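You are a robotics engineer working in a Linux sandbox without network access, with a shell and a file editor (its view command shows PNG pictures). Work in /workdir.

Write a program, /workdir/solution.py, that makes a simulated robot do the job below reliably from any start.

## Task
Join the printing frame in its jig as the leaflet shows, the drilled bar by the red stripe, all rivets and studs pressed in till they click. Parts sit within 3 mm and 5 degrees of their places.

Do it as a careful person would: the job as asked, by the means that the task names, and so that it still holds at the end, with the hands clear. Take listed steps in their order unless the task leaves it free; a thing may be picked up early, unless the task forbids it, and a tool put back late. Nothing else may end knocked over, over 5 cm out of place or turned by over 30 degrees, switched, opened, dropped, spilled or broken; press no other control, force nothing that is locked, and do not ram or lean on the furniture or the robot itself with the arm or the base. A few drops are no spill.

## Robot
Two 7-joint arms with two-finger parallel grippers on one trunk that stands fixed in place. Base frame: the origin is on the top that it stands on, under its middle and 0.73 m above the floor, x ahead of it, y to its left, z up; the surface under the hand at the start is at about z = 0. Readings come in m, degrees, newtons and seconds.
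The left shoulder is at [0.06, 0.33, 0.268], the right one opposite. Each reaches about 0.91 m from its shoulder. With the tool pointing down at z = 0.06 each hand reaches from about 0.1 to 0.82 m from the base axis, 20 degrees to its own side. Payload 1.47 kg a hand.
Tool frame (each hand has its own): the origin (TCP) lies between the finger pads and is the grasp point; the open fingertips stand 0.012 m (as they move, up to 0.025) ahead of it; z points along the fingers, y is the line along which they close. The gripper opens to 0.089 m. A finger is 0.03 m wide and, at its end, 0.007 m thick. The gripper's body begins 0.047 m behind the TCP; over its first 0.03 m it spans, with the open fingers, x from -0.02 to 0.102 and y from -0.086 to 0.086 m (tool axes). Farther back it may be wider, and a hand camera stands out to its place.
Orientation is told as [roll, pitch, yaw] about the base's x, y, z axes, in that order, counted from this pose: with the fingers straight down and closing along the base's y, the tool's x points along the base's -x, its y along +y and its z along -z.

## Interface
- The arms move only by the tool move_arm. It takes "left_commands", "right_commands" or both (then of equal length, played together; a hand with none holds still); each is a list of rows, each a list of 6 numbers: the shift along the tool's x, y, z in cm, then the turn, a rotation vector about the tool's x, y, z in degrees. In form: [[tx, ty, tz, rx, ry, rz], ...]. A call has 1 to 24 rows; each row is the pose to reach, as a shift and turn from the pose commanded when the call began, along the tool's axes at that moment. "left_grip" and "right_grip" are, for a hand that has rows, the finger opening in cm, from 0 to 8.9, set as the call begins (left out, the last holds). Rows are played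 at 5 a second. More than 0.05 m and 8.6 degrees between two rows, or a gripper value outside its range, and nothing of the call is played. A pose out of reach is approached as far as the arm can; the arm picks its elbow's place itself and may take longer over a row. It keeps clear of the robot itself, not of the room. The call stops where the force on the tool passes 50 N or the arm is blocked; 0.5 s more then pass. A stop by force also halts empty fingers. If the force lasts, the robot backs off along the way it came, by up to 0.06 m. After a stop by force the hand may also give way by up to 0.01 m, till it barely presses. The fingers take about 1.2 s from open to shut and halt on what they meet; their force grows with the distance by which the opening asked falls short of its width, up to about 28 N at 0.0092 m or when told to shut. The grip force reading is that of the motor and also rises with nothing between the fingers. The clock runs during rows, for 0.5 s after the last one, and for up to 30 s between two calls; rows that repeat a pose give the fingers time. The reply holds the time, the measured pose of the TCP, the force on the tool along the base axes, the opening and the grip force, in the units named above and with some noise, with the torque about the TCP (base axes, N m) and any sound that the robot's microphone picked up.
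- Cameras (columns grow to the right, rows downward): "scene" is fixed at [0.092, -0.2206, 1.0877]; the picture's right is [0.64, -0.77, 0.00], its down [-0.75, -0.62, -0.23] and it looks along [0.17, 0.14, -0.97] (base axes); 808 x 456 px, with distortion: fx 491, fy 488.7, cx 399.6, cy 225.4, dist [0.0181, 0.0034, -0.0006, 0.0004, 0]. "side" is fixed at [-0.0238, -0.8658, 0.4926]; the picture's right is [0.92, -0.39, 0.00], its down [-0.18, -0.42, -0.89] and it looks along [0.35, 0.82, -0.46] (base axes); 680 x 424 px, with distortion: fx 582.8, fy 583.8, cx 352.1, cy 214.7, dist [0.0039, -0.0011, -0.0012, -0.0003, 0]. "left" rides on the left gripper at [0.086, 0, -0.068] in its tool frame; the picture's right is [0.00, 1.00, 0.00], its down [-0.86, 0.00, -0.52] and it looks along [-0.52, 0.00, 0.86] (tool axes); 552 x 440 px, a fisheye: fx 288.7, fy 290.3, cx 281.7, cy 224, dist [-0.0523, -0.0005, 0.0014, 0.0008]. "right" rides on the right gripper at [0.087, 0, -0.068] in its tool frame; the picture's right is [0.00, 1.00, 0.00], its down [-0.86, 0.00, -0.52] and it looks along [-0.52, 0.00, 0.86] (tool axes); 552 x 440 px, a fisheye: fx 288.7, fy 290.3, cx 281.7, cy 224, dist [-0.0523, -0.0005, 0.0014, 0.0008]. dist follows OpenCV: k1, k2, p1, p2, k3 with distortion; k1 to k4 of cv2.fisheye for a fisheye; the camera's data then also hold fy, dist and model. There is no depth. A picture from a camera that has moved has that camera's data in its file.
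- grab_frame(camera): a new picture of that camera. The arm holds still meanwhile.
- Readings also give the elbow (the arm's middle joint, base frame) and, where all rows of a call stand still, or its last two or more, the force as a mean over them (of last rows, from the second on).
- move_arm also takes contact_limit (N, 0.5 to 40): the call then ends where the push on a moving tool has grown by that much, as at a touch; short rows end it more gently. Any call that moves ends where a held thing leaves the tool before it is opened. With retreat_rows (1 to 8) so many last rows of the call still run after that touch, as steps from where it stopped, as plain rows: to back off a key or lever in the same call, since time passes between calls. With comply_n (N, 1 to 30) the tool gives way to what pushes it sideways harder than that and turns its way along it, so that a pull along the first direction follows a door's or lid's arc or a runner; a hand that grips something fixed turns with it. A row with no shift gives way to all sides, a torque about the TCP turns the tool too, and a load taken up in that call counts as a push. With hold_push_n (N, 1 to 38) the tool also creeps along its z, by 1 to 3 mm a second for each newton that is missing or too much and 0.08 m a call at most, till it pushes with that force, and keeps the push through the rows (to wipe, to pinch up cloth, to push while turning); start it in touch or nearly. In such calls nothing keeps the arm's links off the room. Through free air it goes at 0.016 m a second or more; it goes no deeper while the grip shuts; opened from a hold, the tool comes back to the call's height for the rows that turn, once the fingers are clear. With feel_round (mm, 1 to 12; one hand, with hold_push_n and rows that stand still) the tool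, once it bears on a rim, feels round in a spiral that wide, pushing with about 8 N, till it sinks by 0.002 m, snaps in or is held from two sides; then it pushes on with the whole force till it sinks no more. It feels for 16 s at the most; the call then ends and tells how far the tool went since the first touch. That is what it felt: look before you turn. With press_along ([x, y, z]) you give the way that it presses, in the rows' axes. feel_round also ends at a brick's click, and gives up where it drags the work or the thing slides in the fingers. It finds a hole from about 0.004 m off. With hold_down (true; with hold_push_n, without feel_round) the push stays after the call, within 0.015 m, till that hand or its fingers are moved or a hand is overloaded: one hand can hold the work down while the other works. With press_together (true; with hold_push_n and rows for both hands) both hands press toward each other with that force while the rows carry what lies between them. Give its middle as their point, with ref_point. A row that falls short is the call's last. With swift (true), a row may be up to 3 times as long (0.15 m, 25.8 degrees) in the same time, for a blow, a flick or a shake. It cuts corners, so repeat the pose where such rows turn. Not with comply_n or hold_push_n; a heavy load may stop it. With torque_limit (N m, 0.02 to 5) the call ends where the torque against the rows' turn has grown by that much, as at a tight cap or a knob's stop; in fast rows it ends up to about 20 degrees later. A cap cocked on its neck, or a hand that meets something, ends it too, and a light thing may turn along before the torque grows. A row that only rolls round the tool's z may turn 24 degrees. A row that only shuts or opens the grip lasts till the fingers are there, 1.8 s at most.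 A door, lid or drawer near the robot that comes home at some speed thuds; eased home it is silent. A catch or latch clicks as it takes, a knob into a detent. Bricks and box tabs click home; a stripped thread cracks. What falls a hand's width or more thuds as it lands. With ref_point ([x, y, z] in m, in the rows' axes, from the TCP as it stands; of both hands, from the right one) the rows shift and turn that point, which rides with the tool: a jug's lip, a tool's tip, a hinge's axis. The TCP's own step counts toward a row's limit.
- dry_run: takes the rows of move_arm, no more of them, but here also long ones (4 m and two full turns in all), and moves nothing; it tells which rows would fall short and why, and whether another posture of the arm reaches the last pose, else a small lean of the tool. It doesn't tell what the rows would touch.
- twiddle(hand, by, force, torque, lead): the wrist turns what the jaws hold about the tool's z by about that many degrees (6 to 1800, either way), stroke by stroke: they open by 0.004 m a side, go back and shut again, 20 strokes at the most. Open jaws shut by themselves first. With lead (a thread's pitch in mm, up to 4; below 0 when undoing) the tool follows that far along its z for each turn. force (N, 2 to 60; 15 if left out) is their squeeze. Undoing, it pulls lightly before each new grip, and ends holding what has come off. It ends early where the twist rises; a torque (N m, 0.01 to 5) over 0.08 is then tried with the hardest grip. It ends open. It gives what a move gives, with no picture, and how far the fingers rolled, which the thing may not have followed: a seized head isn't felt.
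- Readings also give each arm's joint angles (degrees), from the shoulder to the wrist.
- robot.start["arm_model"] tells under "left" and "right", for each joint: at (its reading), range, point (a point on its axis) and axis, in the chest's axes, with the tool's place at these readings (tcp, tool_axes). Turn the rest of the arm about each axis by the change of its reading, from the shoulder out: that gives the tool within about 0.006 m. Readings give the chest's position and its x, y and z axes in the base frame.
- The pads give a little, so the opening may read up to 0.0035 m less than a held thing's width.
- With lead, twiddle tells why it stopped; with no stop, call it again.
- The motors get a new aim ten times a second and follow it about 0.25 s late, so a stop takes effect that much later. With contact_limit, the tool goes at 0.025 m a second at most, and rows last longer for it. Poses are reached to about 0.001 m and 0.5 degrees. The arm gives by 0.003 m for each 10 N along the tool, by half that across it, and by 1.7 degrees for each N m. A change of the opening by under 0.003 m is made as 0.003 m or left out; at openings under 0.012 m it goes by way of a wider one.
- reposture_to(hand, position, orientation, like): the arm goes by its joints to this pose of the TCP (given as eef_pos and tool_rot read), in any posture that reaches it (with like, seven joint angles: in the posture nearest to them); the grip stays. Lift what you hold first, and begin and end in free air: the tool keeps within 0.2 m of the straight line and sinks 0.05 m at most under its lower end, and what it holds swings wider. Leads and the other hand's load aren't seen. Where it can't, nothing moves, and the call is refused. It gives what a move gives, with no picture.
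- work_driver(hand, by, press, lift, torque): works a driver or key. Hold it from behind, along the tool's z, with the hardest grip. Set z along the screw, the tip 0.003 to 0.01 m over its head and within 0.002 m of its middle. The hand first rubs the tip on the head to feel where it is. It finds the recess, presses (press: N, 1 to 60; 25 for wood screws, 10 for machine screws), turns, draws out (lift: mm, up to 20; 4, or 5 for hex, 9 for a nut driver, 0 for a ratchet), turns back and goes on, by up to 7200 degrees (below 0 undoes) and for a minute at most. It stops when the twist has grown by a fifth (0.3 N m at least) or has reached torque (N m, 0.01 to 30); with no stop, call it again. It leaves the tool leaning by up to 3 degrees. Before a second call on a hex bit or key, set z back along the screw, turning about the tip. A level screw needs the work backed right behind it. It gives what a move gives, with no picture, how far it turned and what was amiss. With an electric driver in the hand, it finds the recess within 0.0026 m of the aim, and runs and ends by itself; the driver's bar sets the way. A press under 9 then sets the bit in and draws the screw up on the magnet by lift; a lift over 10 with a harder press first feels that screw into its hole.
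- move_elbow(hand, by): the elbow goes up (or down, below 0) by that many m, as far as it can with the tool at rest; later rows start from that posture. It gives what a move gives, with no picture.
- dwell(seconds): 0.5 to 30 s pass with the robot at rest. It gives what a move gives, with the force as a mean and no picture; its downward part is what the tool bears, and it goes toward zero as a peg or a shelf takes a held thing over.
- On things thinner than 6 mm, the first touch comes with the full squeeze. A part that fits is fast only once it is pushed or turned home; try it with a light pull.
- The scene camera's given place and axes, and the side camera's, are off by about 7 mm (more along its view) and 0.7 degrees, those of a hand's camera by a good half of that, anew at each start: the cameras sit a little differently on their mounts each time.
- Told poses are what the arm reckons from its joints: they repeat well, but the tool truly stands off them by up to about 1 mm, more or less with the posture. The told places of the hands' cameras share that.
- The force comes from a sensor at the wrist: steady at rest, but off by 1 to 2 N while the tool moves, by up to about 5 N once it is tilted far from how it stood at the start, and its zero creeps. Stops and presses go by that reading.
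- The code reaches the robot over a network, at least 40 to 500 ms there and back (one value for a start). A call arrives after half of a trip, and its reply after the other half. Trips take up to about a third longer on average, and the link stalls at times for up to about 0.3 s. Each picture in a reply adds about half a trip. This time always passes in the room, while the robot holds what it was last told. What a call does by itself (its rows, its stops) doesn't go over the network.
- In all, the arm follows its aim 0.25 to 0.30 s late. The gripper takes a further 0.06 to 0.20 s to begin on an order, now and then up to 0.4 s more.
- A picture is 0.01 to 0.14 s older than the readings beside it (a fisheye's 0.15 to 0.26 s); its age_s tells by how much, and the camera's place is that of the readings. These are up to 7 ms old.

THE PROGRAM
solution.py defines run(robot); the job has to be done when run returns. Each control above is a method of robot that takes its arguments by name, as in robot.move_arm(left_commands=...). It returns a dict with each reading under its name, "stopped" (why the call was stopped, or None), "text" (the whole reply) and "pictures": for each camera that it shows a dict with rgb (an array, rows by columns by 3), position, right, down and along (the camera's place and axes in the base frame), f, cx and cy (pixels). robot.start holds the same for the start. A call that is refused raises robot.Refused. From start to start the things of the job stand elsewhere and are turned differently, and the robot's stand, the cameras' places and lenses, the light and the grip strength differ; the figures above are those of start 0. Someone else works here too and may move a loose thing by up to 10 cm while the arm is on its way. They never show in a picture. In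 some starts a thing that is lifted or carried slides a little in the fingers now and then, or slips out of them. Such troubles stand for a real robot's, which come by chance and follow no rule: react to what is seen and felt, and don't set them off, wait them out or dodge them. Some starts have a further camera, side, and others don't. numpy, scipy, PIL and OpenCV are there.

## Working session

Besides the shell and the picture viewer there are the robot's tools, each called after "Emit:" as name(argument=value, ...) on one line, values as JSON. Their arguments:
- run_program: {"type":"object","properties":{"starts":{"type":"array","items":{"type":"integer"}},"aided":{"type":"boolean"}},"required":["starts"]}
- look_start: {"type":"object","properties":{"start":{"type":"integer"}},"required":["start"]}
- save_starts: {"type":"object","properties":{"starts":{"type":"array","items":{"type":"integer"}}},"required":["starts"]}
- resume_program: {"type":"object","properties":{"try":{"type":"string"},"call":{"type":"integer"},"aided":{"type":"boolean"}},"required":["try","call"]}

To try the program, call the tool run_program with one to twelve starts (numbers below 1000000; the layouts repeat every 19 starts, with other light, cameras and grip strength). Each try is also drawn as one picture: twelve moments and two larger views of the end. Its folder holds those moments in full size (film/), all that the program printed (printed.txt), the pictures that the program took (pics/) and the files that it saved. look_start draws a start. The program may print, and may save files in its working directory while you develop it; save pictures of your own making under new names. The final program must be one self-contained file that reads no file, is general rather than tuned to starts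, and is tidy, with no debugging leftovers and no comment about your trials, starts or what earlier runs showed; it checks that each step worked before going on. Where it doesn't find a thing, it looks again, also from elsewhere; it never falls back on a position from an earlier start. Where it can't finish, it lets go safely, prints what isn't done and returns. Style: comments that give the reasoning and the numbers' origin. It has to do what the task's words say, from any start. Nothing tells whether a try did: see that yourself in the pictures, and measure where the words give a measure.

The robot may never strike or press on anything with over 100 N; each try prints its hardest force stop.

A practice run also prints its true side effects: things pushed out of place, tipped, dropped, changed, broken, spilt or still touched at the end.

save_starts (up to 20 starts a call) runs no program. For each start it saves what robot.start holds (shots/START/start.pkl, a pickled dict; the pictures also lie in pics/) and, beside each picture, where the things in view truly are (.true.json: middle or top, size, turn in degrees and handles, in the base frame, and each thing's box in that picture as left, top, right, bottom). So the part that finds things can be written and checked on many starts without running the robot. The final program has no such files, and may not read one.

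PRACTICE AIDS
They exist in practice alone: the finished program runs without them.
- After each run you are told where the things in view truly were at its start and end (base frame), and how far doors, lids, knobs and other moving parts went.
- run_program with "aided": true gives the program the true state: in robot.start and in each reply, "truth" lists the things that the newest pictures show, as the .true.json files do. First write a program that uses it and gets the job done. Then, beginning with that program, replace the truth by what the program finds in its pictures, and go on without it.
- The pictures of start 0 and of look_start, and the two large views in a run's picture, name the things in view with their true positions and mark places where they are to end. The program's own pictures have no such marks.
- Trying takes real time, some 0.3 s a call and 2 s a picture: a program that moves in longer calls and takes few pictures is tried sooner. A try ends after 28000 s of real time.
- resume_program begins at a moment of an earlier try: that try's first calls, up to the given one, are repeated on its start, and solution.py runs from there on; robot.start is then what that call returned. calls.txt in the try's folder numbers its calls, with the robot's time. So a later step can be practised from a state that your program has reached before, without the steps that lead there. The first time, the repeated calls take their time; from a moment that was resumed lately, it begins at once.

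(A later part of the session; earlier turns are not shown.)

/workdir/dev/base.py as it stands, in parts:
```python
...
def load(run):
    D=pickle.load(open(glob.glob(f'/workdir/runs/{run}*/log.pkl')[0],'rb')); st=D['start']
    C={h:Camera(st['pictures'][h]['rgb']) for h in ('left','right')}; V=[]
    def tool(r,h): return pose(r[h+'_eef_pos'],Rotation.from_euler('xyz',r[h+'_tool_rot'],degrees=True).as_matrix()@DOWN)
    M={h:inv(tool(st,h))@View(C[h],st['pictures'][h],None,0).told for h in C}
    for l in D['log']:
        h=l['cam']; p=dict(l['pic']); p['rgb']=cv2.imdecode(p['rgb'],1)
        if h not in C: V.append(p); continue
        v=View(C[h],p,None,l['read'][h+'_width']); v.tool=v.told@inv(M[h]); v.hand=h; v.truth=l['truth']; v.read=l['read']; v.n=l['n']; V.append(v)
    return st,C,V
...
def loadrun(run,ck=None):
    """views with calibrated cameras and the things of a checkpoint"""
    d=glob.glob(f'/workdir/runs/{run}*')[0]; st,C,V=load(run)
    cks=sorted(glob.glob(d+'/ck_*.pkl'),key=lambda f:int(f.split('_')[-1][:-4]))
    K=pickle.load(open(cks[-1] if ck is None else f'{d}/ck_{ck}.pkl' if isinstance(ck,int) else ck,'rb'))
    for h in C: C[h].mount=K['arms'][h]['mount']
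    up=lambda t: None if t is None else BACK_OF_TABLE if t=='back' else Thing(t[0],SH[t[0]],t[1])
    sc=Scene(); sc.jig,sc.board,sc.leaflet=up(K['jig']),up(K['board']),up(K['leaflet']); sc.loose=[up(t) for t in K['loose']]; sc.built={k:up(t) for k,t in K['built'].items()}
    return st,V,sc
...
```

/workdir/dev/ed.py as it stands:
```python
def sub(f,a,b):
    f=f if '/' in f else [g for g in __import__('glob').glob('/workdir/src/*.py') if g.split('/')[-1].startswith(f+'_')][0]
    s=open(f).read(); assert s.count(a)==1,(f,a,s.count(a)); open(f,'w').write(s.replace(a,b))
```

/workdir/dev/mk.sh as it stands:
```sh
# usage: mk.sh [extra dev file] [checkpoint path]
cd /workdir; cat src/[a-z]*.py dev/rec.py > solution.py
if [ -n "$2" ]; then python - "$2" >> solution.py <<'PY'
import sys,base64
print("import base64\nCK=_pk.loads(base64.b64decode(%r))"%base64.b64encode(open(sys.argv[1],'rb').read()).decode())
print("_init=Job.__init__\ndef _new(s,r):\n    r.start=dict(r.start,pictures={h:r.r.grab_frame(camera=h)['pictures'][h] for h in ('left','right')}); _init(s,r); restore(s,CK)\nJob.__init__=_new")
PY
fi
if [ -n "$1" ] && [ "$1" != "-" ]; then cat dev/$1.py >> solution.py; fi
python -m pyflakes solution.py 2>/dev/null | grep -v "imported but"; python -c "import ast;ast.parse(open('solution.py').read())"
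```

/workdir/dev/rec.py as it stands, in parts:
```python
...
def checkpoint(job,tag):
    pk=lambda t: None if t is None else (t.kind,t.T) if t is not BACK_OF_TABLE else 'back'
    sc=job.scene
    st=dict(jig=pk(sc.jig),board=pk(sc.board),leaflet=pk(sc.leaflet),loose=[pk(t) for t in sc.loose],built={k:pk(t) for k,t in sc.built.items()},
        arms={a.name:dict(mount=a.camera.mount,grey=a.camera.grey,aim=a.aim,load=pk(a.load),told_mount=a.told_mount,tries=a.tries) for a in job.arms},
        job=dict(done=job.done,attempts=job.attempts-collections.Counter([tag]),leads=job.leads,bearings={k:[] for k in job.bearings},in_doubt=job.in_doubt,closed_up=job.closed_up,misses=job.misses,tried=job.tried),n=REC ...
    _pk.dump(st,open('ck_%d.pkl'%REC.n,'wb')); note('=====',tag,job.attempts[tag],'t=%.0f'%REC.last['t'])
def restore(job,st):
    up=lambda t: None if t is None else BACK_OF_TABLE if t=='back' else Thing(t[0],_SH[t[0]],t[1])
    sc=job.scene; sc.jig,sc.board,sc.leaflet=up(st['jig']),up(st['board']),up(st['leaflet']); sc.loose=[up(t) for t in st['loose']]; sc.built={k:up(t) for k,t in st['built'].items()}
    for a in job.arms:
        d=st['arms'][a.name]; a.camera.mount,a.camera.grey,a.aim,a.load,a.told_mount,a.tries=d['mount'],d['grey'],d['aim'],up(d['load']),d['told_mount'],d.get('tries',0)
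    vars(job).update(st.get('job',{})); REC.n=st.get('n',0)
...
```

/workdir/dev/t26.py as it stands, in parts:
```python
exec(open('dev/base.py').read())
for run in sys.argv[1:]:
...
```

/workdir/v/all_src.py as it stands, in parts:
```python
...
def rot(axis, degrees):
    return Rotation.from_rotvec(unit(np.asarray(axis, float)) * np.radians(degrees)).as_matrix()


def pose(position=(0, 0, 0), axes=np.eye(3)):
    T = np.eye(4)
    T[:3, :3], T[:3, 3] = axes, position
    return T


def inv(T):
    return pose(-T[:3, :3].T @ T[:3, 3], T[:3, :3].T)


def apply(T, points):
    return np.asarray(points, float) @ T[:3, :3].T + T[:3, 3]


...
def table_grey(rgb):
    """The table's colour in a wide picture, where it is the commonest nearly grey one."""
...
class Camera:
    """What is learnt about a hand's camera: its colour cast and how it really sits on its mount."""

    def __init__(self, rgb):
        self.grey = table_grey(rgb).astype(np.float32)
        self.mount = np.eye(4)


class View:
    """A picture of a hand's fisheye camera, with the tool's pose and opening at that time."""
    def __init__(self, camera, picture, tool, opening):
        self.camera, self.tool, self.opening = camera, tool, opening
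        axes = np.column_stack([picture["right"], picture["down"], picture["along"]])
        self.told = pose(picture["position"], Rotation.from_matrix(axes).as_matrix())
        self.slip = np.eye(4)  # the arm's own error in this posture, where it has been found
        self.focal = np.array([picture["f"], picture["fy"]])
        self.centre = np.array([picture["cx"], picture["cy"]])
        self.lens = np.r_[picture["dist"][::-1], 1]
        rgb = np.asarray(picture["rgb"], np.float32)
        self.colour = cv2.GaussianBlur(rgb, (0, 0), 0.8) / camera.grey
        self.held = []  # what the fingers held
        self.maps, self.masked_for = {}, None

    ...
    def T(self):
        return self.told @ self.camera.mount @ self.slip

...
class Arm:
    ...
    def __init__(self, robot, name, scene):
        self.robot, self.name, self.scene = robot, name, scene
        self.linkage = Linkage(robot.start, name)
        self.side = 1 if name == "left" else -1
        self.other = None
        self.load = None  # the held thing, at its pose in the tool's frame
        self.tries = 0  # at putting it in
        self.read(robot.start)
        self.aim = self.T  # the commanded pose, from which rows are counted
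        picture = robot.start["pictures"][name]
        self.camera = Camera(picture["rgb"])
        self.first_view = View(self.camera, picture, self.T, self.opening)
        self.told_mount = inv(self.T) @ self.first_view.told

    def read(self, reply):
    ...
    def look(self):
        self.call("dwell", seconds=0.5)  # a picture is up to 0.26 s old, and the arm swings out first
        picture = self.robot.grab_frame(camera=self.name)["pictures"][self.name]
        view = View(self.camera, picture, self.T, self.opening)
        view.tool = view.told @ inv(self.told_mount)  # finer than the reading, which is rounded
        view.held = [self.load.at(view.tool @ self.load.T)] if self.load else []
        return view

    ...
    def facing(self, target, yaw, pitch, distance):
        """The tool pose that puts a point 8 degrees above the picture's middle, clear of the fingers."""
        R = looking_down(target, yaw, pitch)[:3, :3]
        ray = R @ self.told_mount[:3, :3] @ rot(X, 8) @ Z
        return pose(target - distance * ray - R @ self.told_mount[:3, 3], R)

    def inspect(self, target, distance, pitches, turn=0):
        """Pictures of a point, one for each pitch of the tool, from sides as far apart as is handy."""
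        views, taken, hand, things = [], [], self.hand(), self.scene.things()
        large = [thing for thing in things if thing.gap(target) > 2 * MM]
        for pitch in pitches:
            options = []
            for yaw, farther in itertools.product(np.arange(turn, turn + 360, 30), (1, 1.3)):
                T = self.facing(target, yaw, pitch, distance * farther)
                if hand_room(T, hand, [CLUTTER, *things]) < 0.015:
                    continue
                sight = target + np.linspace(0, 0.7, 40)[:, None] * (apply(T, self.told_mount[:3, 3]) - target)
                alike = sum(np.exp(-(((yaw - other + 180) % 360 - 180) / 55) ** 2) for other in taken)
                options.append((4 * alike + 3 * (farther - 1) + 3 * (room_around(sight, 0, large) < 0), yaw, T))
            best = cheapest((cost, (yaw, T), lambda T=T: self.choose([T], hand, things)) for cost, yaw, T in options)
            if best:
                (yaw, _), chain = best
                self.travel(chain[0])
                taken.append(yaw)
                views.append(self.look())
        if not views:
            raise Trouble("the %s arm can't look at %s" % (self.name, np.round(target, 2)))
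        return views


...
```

```bash
cd /workdir && grep -n "told\|first_view" src/*.py dev/rec.py dev/base.py | cut -c1-170; python - <<'E'
exec(open('dev/ed.py').read())
sub('d','''    """What is learnt about a hand's camera: its colour cast and how it really sits on its mount."""

    def __init__(self, rgb):
        self.grey = table_grey(rgb).astype(np.float32)
        self.mount = np.eye(4)
''','''    """What is learnt about a hand's camera: its colour cast, and its pose in the tool's frame.

    The place that is told with a picture only serves as a first guess. After that the camera is
    taken to ride on the tool's own reading, which is what the moves are counted from.
    """

    def __init__(self, picture, tool):
        self.grey = table_grey(picture["rgb"]).astype(np.float32)
        axes = np.column_stack([picture["right"], picture["down"], picture["along"]])
        self.mount = inv(tool) @ pose(picture["position"], Rotation.from_matrix(axes).as_matrix())
''')
sub('d','''        axes = np.column_stack([picture["right"], picture["down"], picture["along"]])
        self.told = pose(picture["position"], Rotation.from_matrix(axes).as_matrix())
''','')
sub('d','return self.told @ self.camera.mount @ self.slip','return self.tool @ self.camera.mount @ self.slip')
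sub('e','''        picture = robot.start["pictures"][name]
        self.camera = Camera(picture["rgb"])
        self.first_view = View(self.camera, picture, self.T, self.opening)
        self.told_mount = inv(self.T) @ self.first_view.told
''','''        self.camera = Camera(robot.start["pictures"][name], self.T)
''')
sub('e','''        view.tool = view.told @ inv(self.told_mount)  # finer than the reading, which is rounded
''','')
sub('e','''        ray = R @ self.told_mount[:3, :3] @ rot(X, 8) @ Z
        return pose(target - distance * ray - R @ self.told_mount[:3, 3], R)''','''        ray = R @ self.camera.mount[:3, :3] @ rot(X, 8) @ Z
        return pose(target - distance * ray - R @ self.camera.mount[:3, 3], R)''')
sub('e','apply(T, self.told_mount[:3, 3])','(T @ self.camera.mount)[:3, 3]')
sub('dev/rec.py',',told_mount=a.told_mount','')
sub('dev/rec.py',"a.camera.mount,a.camera.grey,a.aim,a.load,a.told_mount,a.tries=d['mount'],d['grey'],d['aim'],up(d['load']),d['told_mount'],d.get('tries',0)","a.camera.mount,a.camera.grey,a.aim,a.load,a.tries=d.get('told_mount',np.eye(4))@d['mount'],d['grey'],d['aim'],up(d['load']),d.get('tries',0)")
sub('dev/base.py',"""    C={h:Camera(st['pictures'][h]['rgb']) for h in ('left','right')}; V=[]
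""","")
sub('dev/base.py',"""    M={h:inv(tool(st,h))@View(C[h],st['pictures'][h],None,0).told for h in C}
""","""    C={h:Camera(st['pictures'][h],tool(st,h)) for h in ('left','right')}; V=[]
""")
sub('dev/base.py',"v=View(C[h],p,None,l['read'][h+'_width']); v.tool=v.told@inv(M[h]);","v=View(C[h],p,tool(l['read'],h),l['read'][h+'_width']);")
sub('dev/base.py',"C[h].mount=K['arms'][h]['mount']","C[h].mount=K['arms'][h].get('told_mount',np.eye(4))@K['arms'][h]['mount']")
E
grep -n "told\|first_view" src/*.py; sh dev/mk.sh
```

```text
src/d_vision.py:59:        self.told = pose(picture["position"], Rotation.from_matrix(axes).as_matrix())
src/d_vision.py:71:        return self.told @ self.camera.mount @ self.slip
src/d_vision.py:164:        # The dim sides of wood can't be told from a wooden board behind them.
src/e_room.py:138:        self.first_view = View(self.camera, picture, self.T, self.opening)
src/e_room.py:139:        self.told_mount = inv(self.T) @ self.first_view.told
src/e_room.py:167:        view.tool = view.told @ inv(self.told_mount)  # finer than the reading, which is rounded
src/e_room.py:378:        ray = R @ self.told_mount[:3, :3] @ rot(X, 8) @ Z
src/e_room.py:379:        return pose(target - distance * ray - R @ self.told_mount[:3, 3], R)
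src/e_room.py:391:                sight = target + np.linspace(0, 0.7, 40)[:, None] * (apply(T, self.told_mount[:3, 3]) - target)
dev/rec.py:40:        arms={a.name:dict(mount=a.camera.mount,grey=a.camera.grey,aim=a.aim,load=pk(a.load),told_mount=a.told_mount,tries=a.tries) for a in job.arms},
dev/rec.py:47:        d=st['arms'][a.name]; a.camera.mount,a.camera.grey,a.aim,a.load,a.told_mount,a.tries=d['mount'],d['grey'],d['aim'],up(d['load']),d['told_mount'],d.g
dev/base.py:54:    M={h:inv(tool(st,h))@View(C[h],st['pictures'][h],None,0).told for h in C}
dev/base.py:58:        v=View(C[h],p,None,l['read'][h+'_width']); v.tool=v.told@inv(M[h]); v.hand=h; v.truth=l['truth']; v.read=l['read']; v.n=l['n']; V.append(v)
src/d_vision.py:48:    The place that is told with a picture only serves as a first guess. After that the camera is
src/d_vision.py:167:        # The dim sides of wood can't be told from a wooden board behind them.
```

```bash
cd /workdir && awk '/===== fourth rivet 1/,/# 425 ====/' runs/014_start5/trace.txt | grep -v "picture\|dwel\|    pin" | cut -c1-230 | head -70; grep -n "=====" runs/014_start5/trace.txt
```

```text
  # 385 ===== fourth rivet 1 t=777
  [386 repo r t=780/894 p=[311.5, -329.4, 115.2] r=[0.0, -11.8, 179.9] F=[0.0, 1.1, 1.2] w=0.0/23 q=[1, -24, -1, 158, 0, 57, 0] dq=1  ]
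  [389 repo r t=784/897 p=[306.5, -334.4, 115.2] r=[-0.2, -12.1, 89.8] F=[-0.2, 0.7, 0.7] w=0.0/23 q=[-12, -36, 2, 168, 17, 51, 69] dq=1  ]
  [392 repo r t=791/902 p=[303.0, -326.7, 115.9] r=[-0.2, -11.9, -29.8] F=[-0.2, 0.9, 1.0] w=0.0/23 q=[18, -51, -17, 177, -29, 46, -125] dq=1  ]
  # 394 board [0.7, 0.0, -0.1, -0.0, -0.4, -0.0] support 0.82
  # 394   pin [307.1, -329.1, 16.8] [-0.97  0.09 -0.21] [0.64 0.32] [307.3, -328.8, 16.4] [-0.96  0.13 -0.24]
  # 394   pin [307.1, -329.1, 16.8] [-0.97  0.09 -0.21] [0.65 0.31] [307.3, -328.8, 16.4] [-0.96  0.12 -0.26]
  # 394   pin [307.4, -329.6, 18.5] [-0.95  0.12 -0.29] [0.65 0.32] [307.3, -328.8, 16.4] [-0.96  0.12 -0.25]
  # 394   pin [307.4, -329.6, 18.5] [-0.95  0.12 -0.29] [0.66 0.33] [307.3, -328.8, 16.4] [-0.96  0.12 -0.26]
  # 394   pin [309.1, -329.1, 14.2] [ 0.19  0.61 -0.77] [0.37 0.  ] [311.3, -327.1, 13.6] [ 0.12  0.57 -0.81]
  # 394   pin [309.1, -329.1, 14.2] [ 0.19  0.61 -0.77] [0.39 0.  ] [311.6, -327.2, 13.1] [ 0.1   0.52 -0.85]
  # 394   pin [309.3, -329.0, 16.0] [-0.56  0.23 -0.79] [0.32 0.04] [308.8, -328.6, 15.3] [-0.58  0.1  -0.81]
  # 394   pin [309.3, -329.0, 16.0] [-0.56  0.23 -0.79] [0.38 0.13] [309.3, -329.7, 14.0] [-0.64 -0.01 -0.77]
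  # 394   pin [308.1, -328.1, 19.0] [-0. -0.  1.] [0.42 0.15] [310.0, -328.8, 19.6] [-0.03  0.09  1.  ]
  # 394   pin [308.1, -328.1, 19.0] [-0. -0.  1.] [0.43 0.15] [310.1, -328.8, 19.6] [-0.02  0.09  1.  ]
  # 394   pin [311.1, -326.2, 13.8] [-1.   -0.01 -0.04] [0.16 0.15] [310.5, -326.5, 13.0] [-1.   -0.02 -0.03]
  # 394   pin [311.1, -326.2, 13.8] [-1.   -0.01 -0.04] [0.65 0.32] [307.3, -328.8, 16.3] [-0.96  0.12 -0.25]
  # 394   pin [311.6, -328.9, 17.5] [0.29 0.65 0.7 ] [0.35 0.02] [311.2, -326.3, 19.1] [0.15 0.67 0.73]
  # 394   pin [311.6, -328.9, 17.5] [0.29 0.65 0.7 ] [0.36 0.01] [311.2, -326.2, 19.1] [0.13 0.66 0.74]
  # 394   pin [296.8, -328.0, 14.3] [ 0.93 -0.37  0.07] [0.17 0.35] [297.9, -327.3, 14.0] [ 0.88 -0.42  0.22]
  # 394   pin [296.8, -328.0, 14.3] [ 0.93 -0.37  0.07] [0.26 0.35] [298.4, -326.8, 13.1] [ 0.84 -0.46  0.27]
  # 394   pin [304.1, -331.1, 25.3] [-0.81  0.21 -0.54] [0.11 0.26] [303.8, -331.0, 23.3] [-0.76  0.2  -0.62]
  # 394   pin [304.1, -331.1, 25.3] [-0.81  0.21 -0.54] [0.31 0.35] [306.5, -330.1, 18.3] [-0.91  0.2  -0.37]
  # 394 pin [307.1, -329.1, 16.8] -> [307.3, -328.8, 16.4] [-0.96  0.12 -0.26] [0.66 0.33]
  # 394 drag [323.7, -332.5, 50.6] [ -0. -30.   0.] [ 1. -0.  0.]
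  [395 move r t=800/915 p=[302.9, -326.7, 115.8] r=[-0.2, -11.9, -29.9] F=[-0.3, 1.0, 1.0] w=0.0/22 q=[18, -51, -17, 177, -29, 46, -125] {'right_grip': 0} ] err=[-0.2, -0.1, 0.1, -0.1, 0.2, 0.1]
  [396 repo r t=804/917 p=[323.7, -332.4, 110.6] r=[0.3, 0.1, 179.8] F=[0.0, 0.9, 0.9] w=0.0/23 q=[0, -32, 0, 167, -1, 45, 0] dq=1  ]
  [397 move r t=806/919 p=[323.7, -332.4, 62.6] r=[0.3, 0.1, 179.9] F=[-0.1, 1.0, 0.7] w=0.0/23 q=[0, -22, 0, 170, -1, 32, 0] {'contact_limit': 8} ] err=[-0.0, 0.1, 0.0, -0.3, -0.1, -0.1]
  [398 move r t=812/923 p=[323.7, -332.1, 50.3] r=[0.3, 0.1, 179.9] F=[-0.2, 1.0, 1.3] w=0.0/22 q=[0, -18, 0, 170, -1, 28, 0] {'contact_limit': 2} stopped in row 22 (right hand): touch] err=[-0.0, 0.4, 0.0, -0.3, -0.1, -0.1]
  [399 move r t=817/929 p=[323.2, -362.7, 35.5] r=[0.3, 0.1, 179.9] F=[-0.3, 1.0, 0.6] w=0.0/22 q=[-4, -14, -4, 170, -3, 24, -5] {'hold_push_n': 5} ]
  [400 move r t=818/930 p=[323.1, -362.6, 95.4] r=[0.3, 0.2, 179.9] F=[-0.4, 0.9, 0.7] w=0.0/23 q=[-4, -29, -4, 168, -3, 41, -5]  ] err=[-0.1, 0.1, -0.1, -0.0, -0.1, 0.0]
  # 400 ===== fourth rivet 2 t=818
  [401 repo r t=820/932 p=[310.2, -347.7, 114.7] r=[-0.2, -11.9, 131.1] F=[0.0, 0.9, 0.8] w=0.0/22 q=[-8, -27, -2, 161, 8, 55, 34] dq=1  ]
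  [404 repo r t=824/935 p=[311.2, -340.9, 115.4] r=[0.0, -12.0, -139.0] F=[-0.3, 0.8, 0.7] w=0.0/23 q=[2, -26, 1, 161, -8, 55, -33] dq=1  ]
  [407 repo r t=829/939 p=[304.1, -340.1, 115.3] r=[-0.3, -12.0, -48.8] F=[0.0, 1.3, 0.6] w=0.0/22 q=[16, -47, -15, 175, -28, 47, -107] dq=1  ]
  # 409 board [0.2, -0.0, -0.0, 0.0, -0.0, 0.1] support 0.84
  # 409   pin [307.3, -343.8, 16.4] [-0.96  0.12 -0.26] [0.07 0.15] [307.5, -344.2, 15.4] [-0.98  0.08 -0.17]
  # 409   pin [307.3, -343.8, 16.4] [-0.96  0.12 -0.26] [0.7  0.68] [303.7, -339.5, 16.8] [-0.98  0.08 -0.21]
  # 409 pin [307.3, -343.8, 16.4] -> [303.7, -339.5, 16.8] [-0.98  0.08 -0.21] [0.7  0.68]
  # 409 take rivet [6.0, 5.0, 18.5] [-0.   -0.98  0.21] opening 43.0 tool [-0.  0. -1.]
  [410 move r t=836/948 p=[304.0, -340.2, 115.0] r=[-0.3, -12.0, -49.0] F=[0.2, 1.2, 0.7] w=43.2/0 q=[16, -47, -15, 175, -28, 47, -107] {'right_grip': 4.3} ] err=[-0.3, -0.1, -0.3, -0.2, 0.2, -0.1]
  [411 repo r t=837/949 p=[298.7, -345.0, 105.2] r=[0.0, 0.1, -94.6] F=[-0.4, 1.0, 1.1] w=43.2/0 q=[0, -38, -4, 171, -3, 47, -87] dq=1  ]
  [412 move r t=839/951 p=[298.3, -345.4, 75.0] r=[-0.1, 0.1, -94.7] F=[-0.2, 1.0, 1.0] w=43.2/0 q=[0, -31, -5, 174, -4, 38, -86] {'contact_limit': 8} ] err=[0.1, -0.3, -0.3, 0.1, 0.1, 0.0]
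  # 414 below [-0.1 -0.   0. ] [0.0, -0.0, -0.2] support 0.68
  [415 move r t=842/953 p=[298.3, -345.6, 63.2] r=[-0.1, 0.1, -94.7] F=[-0.2, 0.9, 1.1] w=43.2/0 q=[0, -28, -5, 174, -4, 34, -86] {'contact_limit': 8} ] err=[0.3, -0.5, -0.1, 0.1, 0.1, 0.2]
  [416 move r t=847/956 p=[297.7, -345.2, 35.1] r=[-0.1, 0.1, -94.7] F=[0.0, 0.9, 0.9] w=43.2/0 q=[0, -20, -5, 175, -4, 25, -86] {'contact_limit': 3} ] err=[-0.3, -0.1, -0.2, 0.1, 0.1, 0.2]
  [417 move r t=849/957 p=[297.6, -345.2, 35.1] r=[0.0, 0.1, -94.7] F=[-0.1, 0.8, 0.9] w=32.0/28 q=[0, -20, -5, 175, -4, 25, -86] {'right_grip': 0} ] err=[-0.4, -0.1, -0.2, 0.1, -0.0, 0.2]
  # 417 width 32.0 of 32.0
  [418 move r t=850/959 p=[297.4, -345.1, 60.1] r=[0.0, 0.1, -94.7] F=[-0.1, 0.7, 0.5] w=32.0/28 q=[0, -28, -5, 175, -4, 33, -86] {'contact_limit': 30} ] err=[-0.6, -0.0, -0.2, 0.1, -0.0, 0.2]
  [419 move r t=852/960 p=[297.4, -345.4, 105.4] r=[0.0, 0.1, -94.7] F=[0.2, 1.0, 0.7] w=32.0/28 q=[0, -38, -5, 172, -4, 47, -86]  ] err=[-0.6, -0.3, 0.1, 0.1, -0.0, 0.2]
  # 419 lay down [370.0, -450.0, 7.7] [ 0.49  0.85 -0.21] fall 0.0 tool [ 0.02 -0.01 -1.  ]
  [420 repo r t=855/964 p=[367.0, -443.0, 86.0] r=[0.1, 1.0, 150.1] F=[0.0, 1.1, 0.6] w=32.0/28 q=[-20, -13, 0, 158, -1, 35, 10] dq=2  ]
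  [421 move r t=857/966 p=[366.5, -442.3, 45.9] r=[0.1, 1.0, 150.2] F=[-0.2, 0.9, 0.3] w=32.0/28 q=[-20, -5, 0, 159, -1, 25, 10] {'contact_limit': 8} ] err=[-0.3, 0.1, 0.1, 0.1, 0.1, -0.0]
  [422 move r t=862/971 p=[366.9, -442.3, 26.3] r=[0.1, 1.0, 150.2] F=[-0.5, 1.1, 1.4] w=32.0/28 q=[-20, -1, 0, 159, -1, 21, 10] {'contact_limit': 3} stopped in row 23 (right hand): touch] err=[0.1, 0.1, 0.0, 0.1, 0.1, -0.0]
  # 422 at 0.4579738988206017
  [423 move r t=864/972 p=[367.0, -442.3, 26.2] r=[0.1, 1.0, 150.2] F=[-0.3, 0.9, 1.1] w=39.4/0 q=[-20, -1, 0, 159, -1, 21, 10] {'right_grip': 4.0} ] err=[0.2, 0.1, -0.1, 0.1, 0.1, -0.0]
  [424 move r t=866/974 p=[367.1, -442.2, 46.0] r=[0.1, 1.0, 150.2] F=[-0.5, 1.3, 1.1] w=39.4/0 q=[-20, -5, 0, 159, -1, 25, 10] {'contact_limit': 10} ] err=[0.6, -0.1, -0.3, 0.1, 0.1, -0.0]
  [425 move r t=868/974 p=[366.1, -441.9, 95.8] r=[0.1, 1.0, 150.2] F=[-0.3, 1.1, 0.8] w=39.4/0 q=[-20, -15, 0, 157, -1, 37, 10]  ] err=[-0.4, 0.2, -0.5, 0.1, 0.1, -0.0]
  # 425 ===== fourth rivet 3 t=868
1:  # 0 ===== drilled long bar 1 t=0
91:  # 71 ===== plain long bar 1 t=150
143:  # 106 ===== first short bar 1 t=222
156:  # 114 ===== first short bar 2 t=240
245:  # 181 ===== second short bar 1 t=370
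290:  # 212 ===== first rivet 1 t=427
410:  # 273 ===== second rivet 1 t=556
474:  # 315 ===== third rivet 1 t=636
526:  # 342 ===== third rivet 2 t=692
590:  # 385 ===== fourth rivet 1 t=777
627:  # 400 ===== fourth rivet 2 t=818
662:  # 425 ===== fourth rivet 3 t=868
726:  # 466 ===== first stud 1 t=949
782:  # 504 ===== second stud 1 t=1018
838:  # 542 ===== last look 1 t=1089
```

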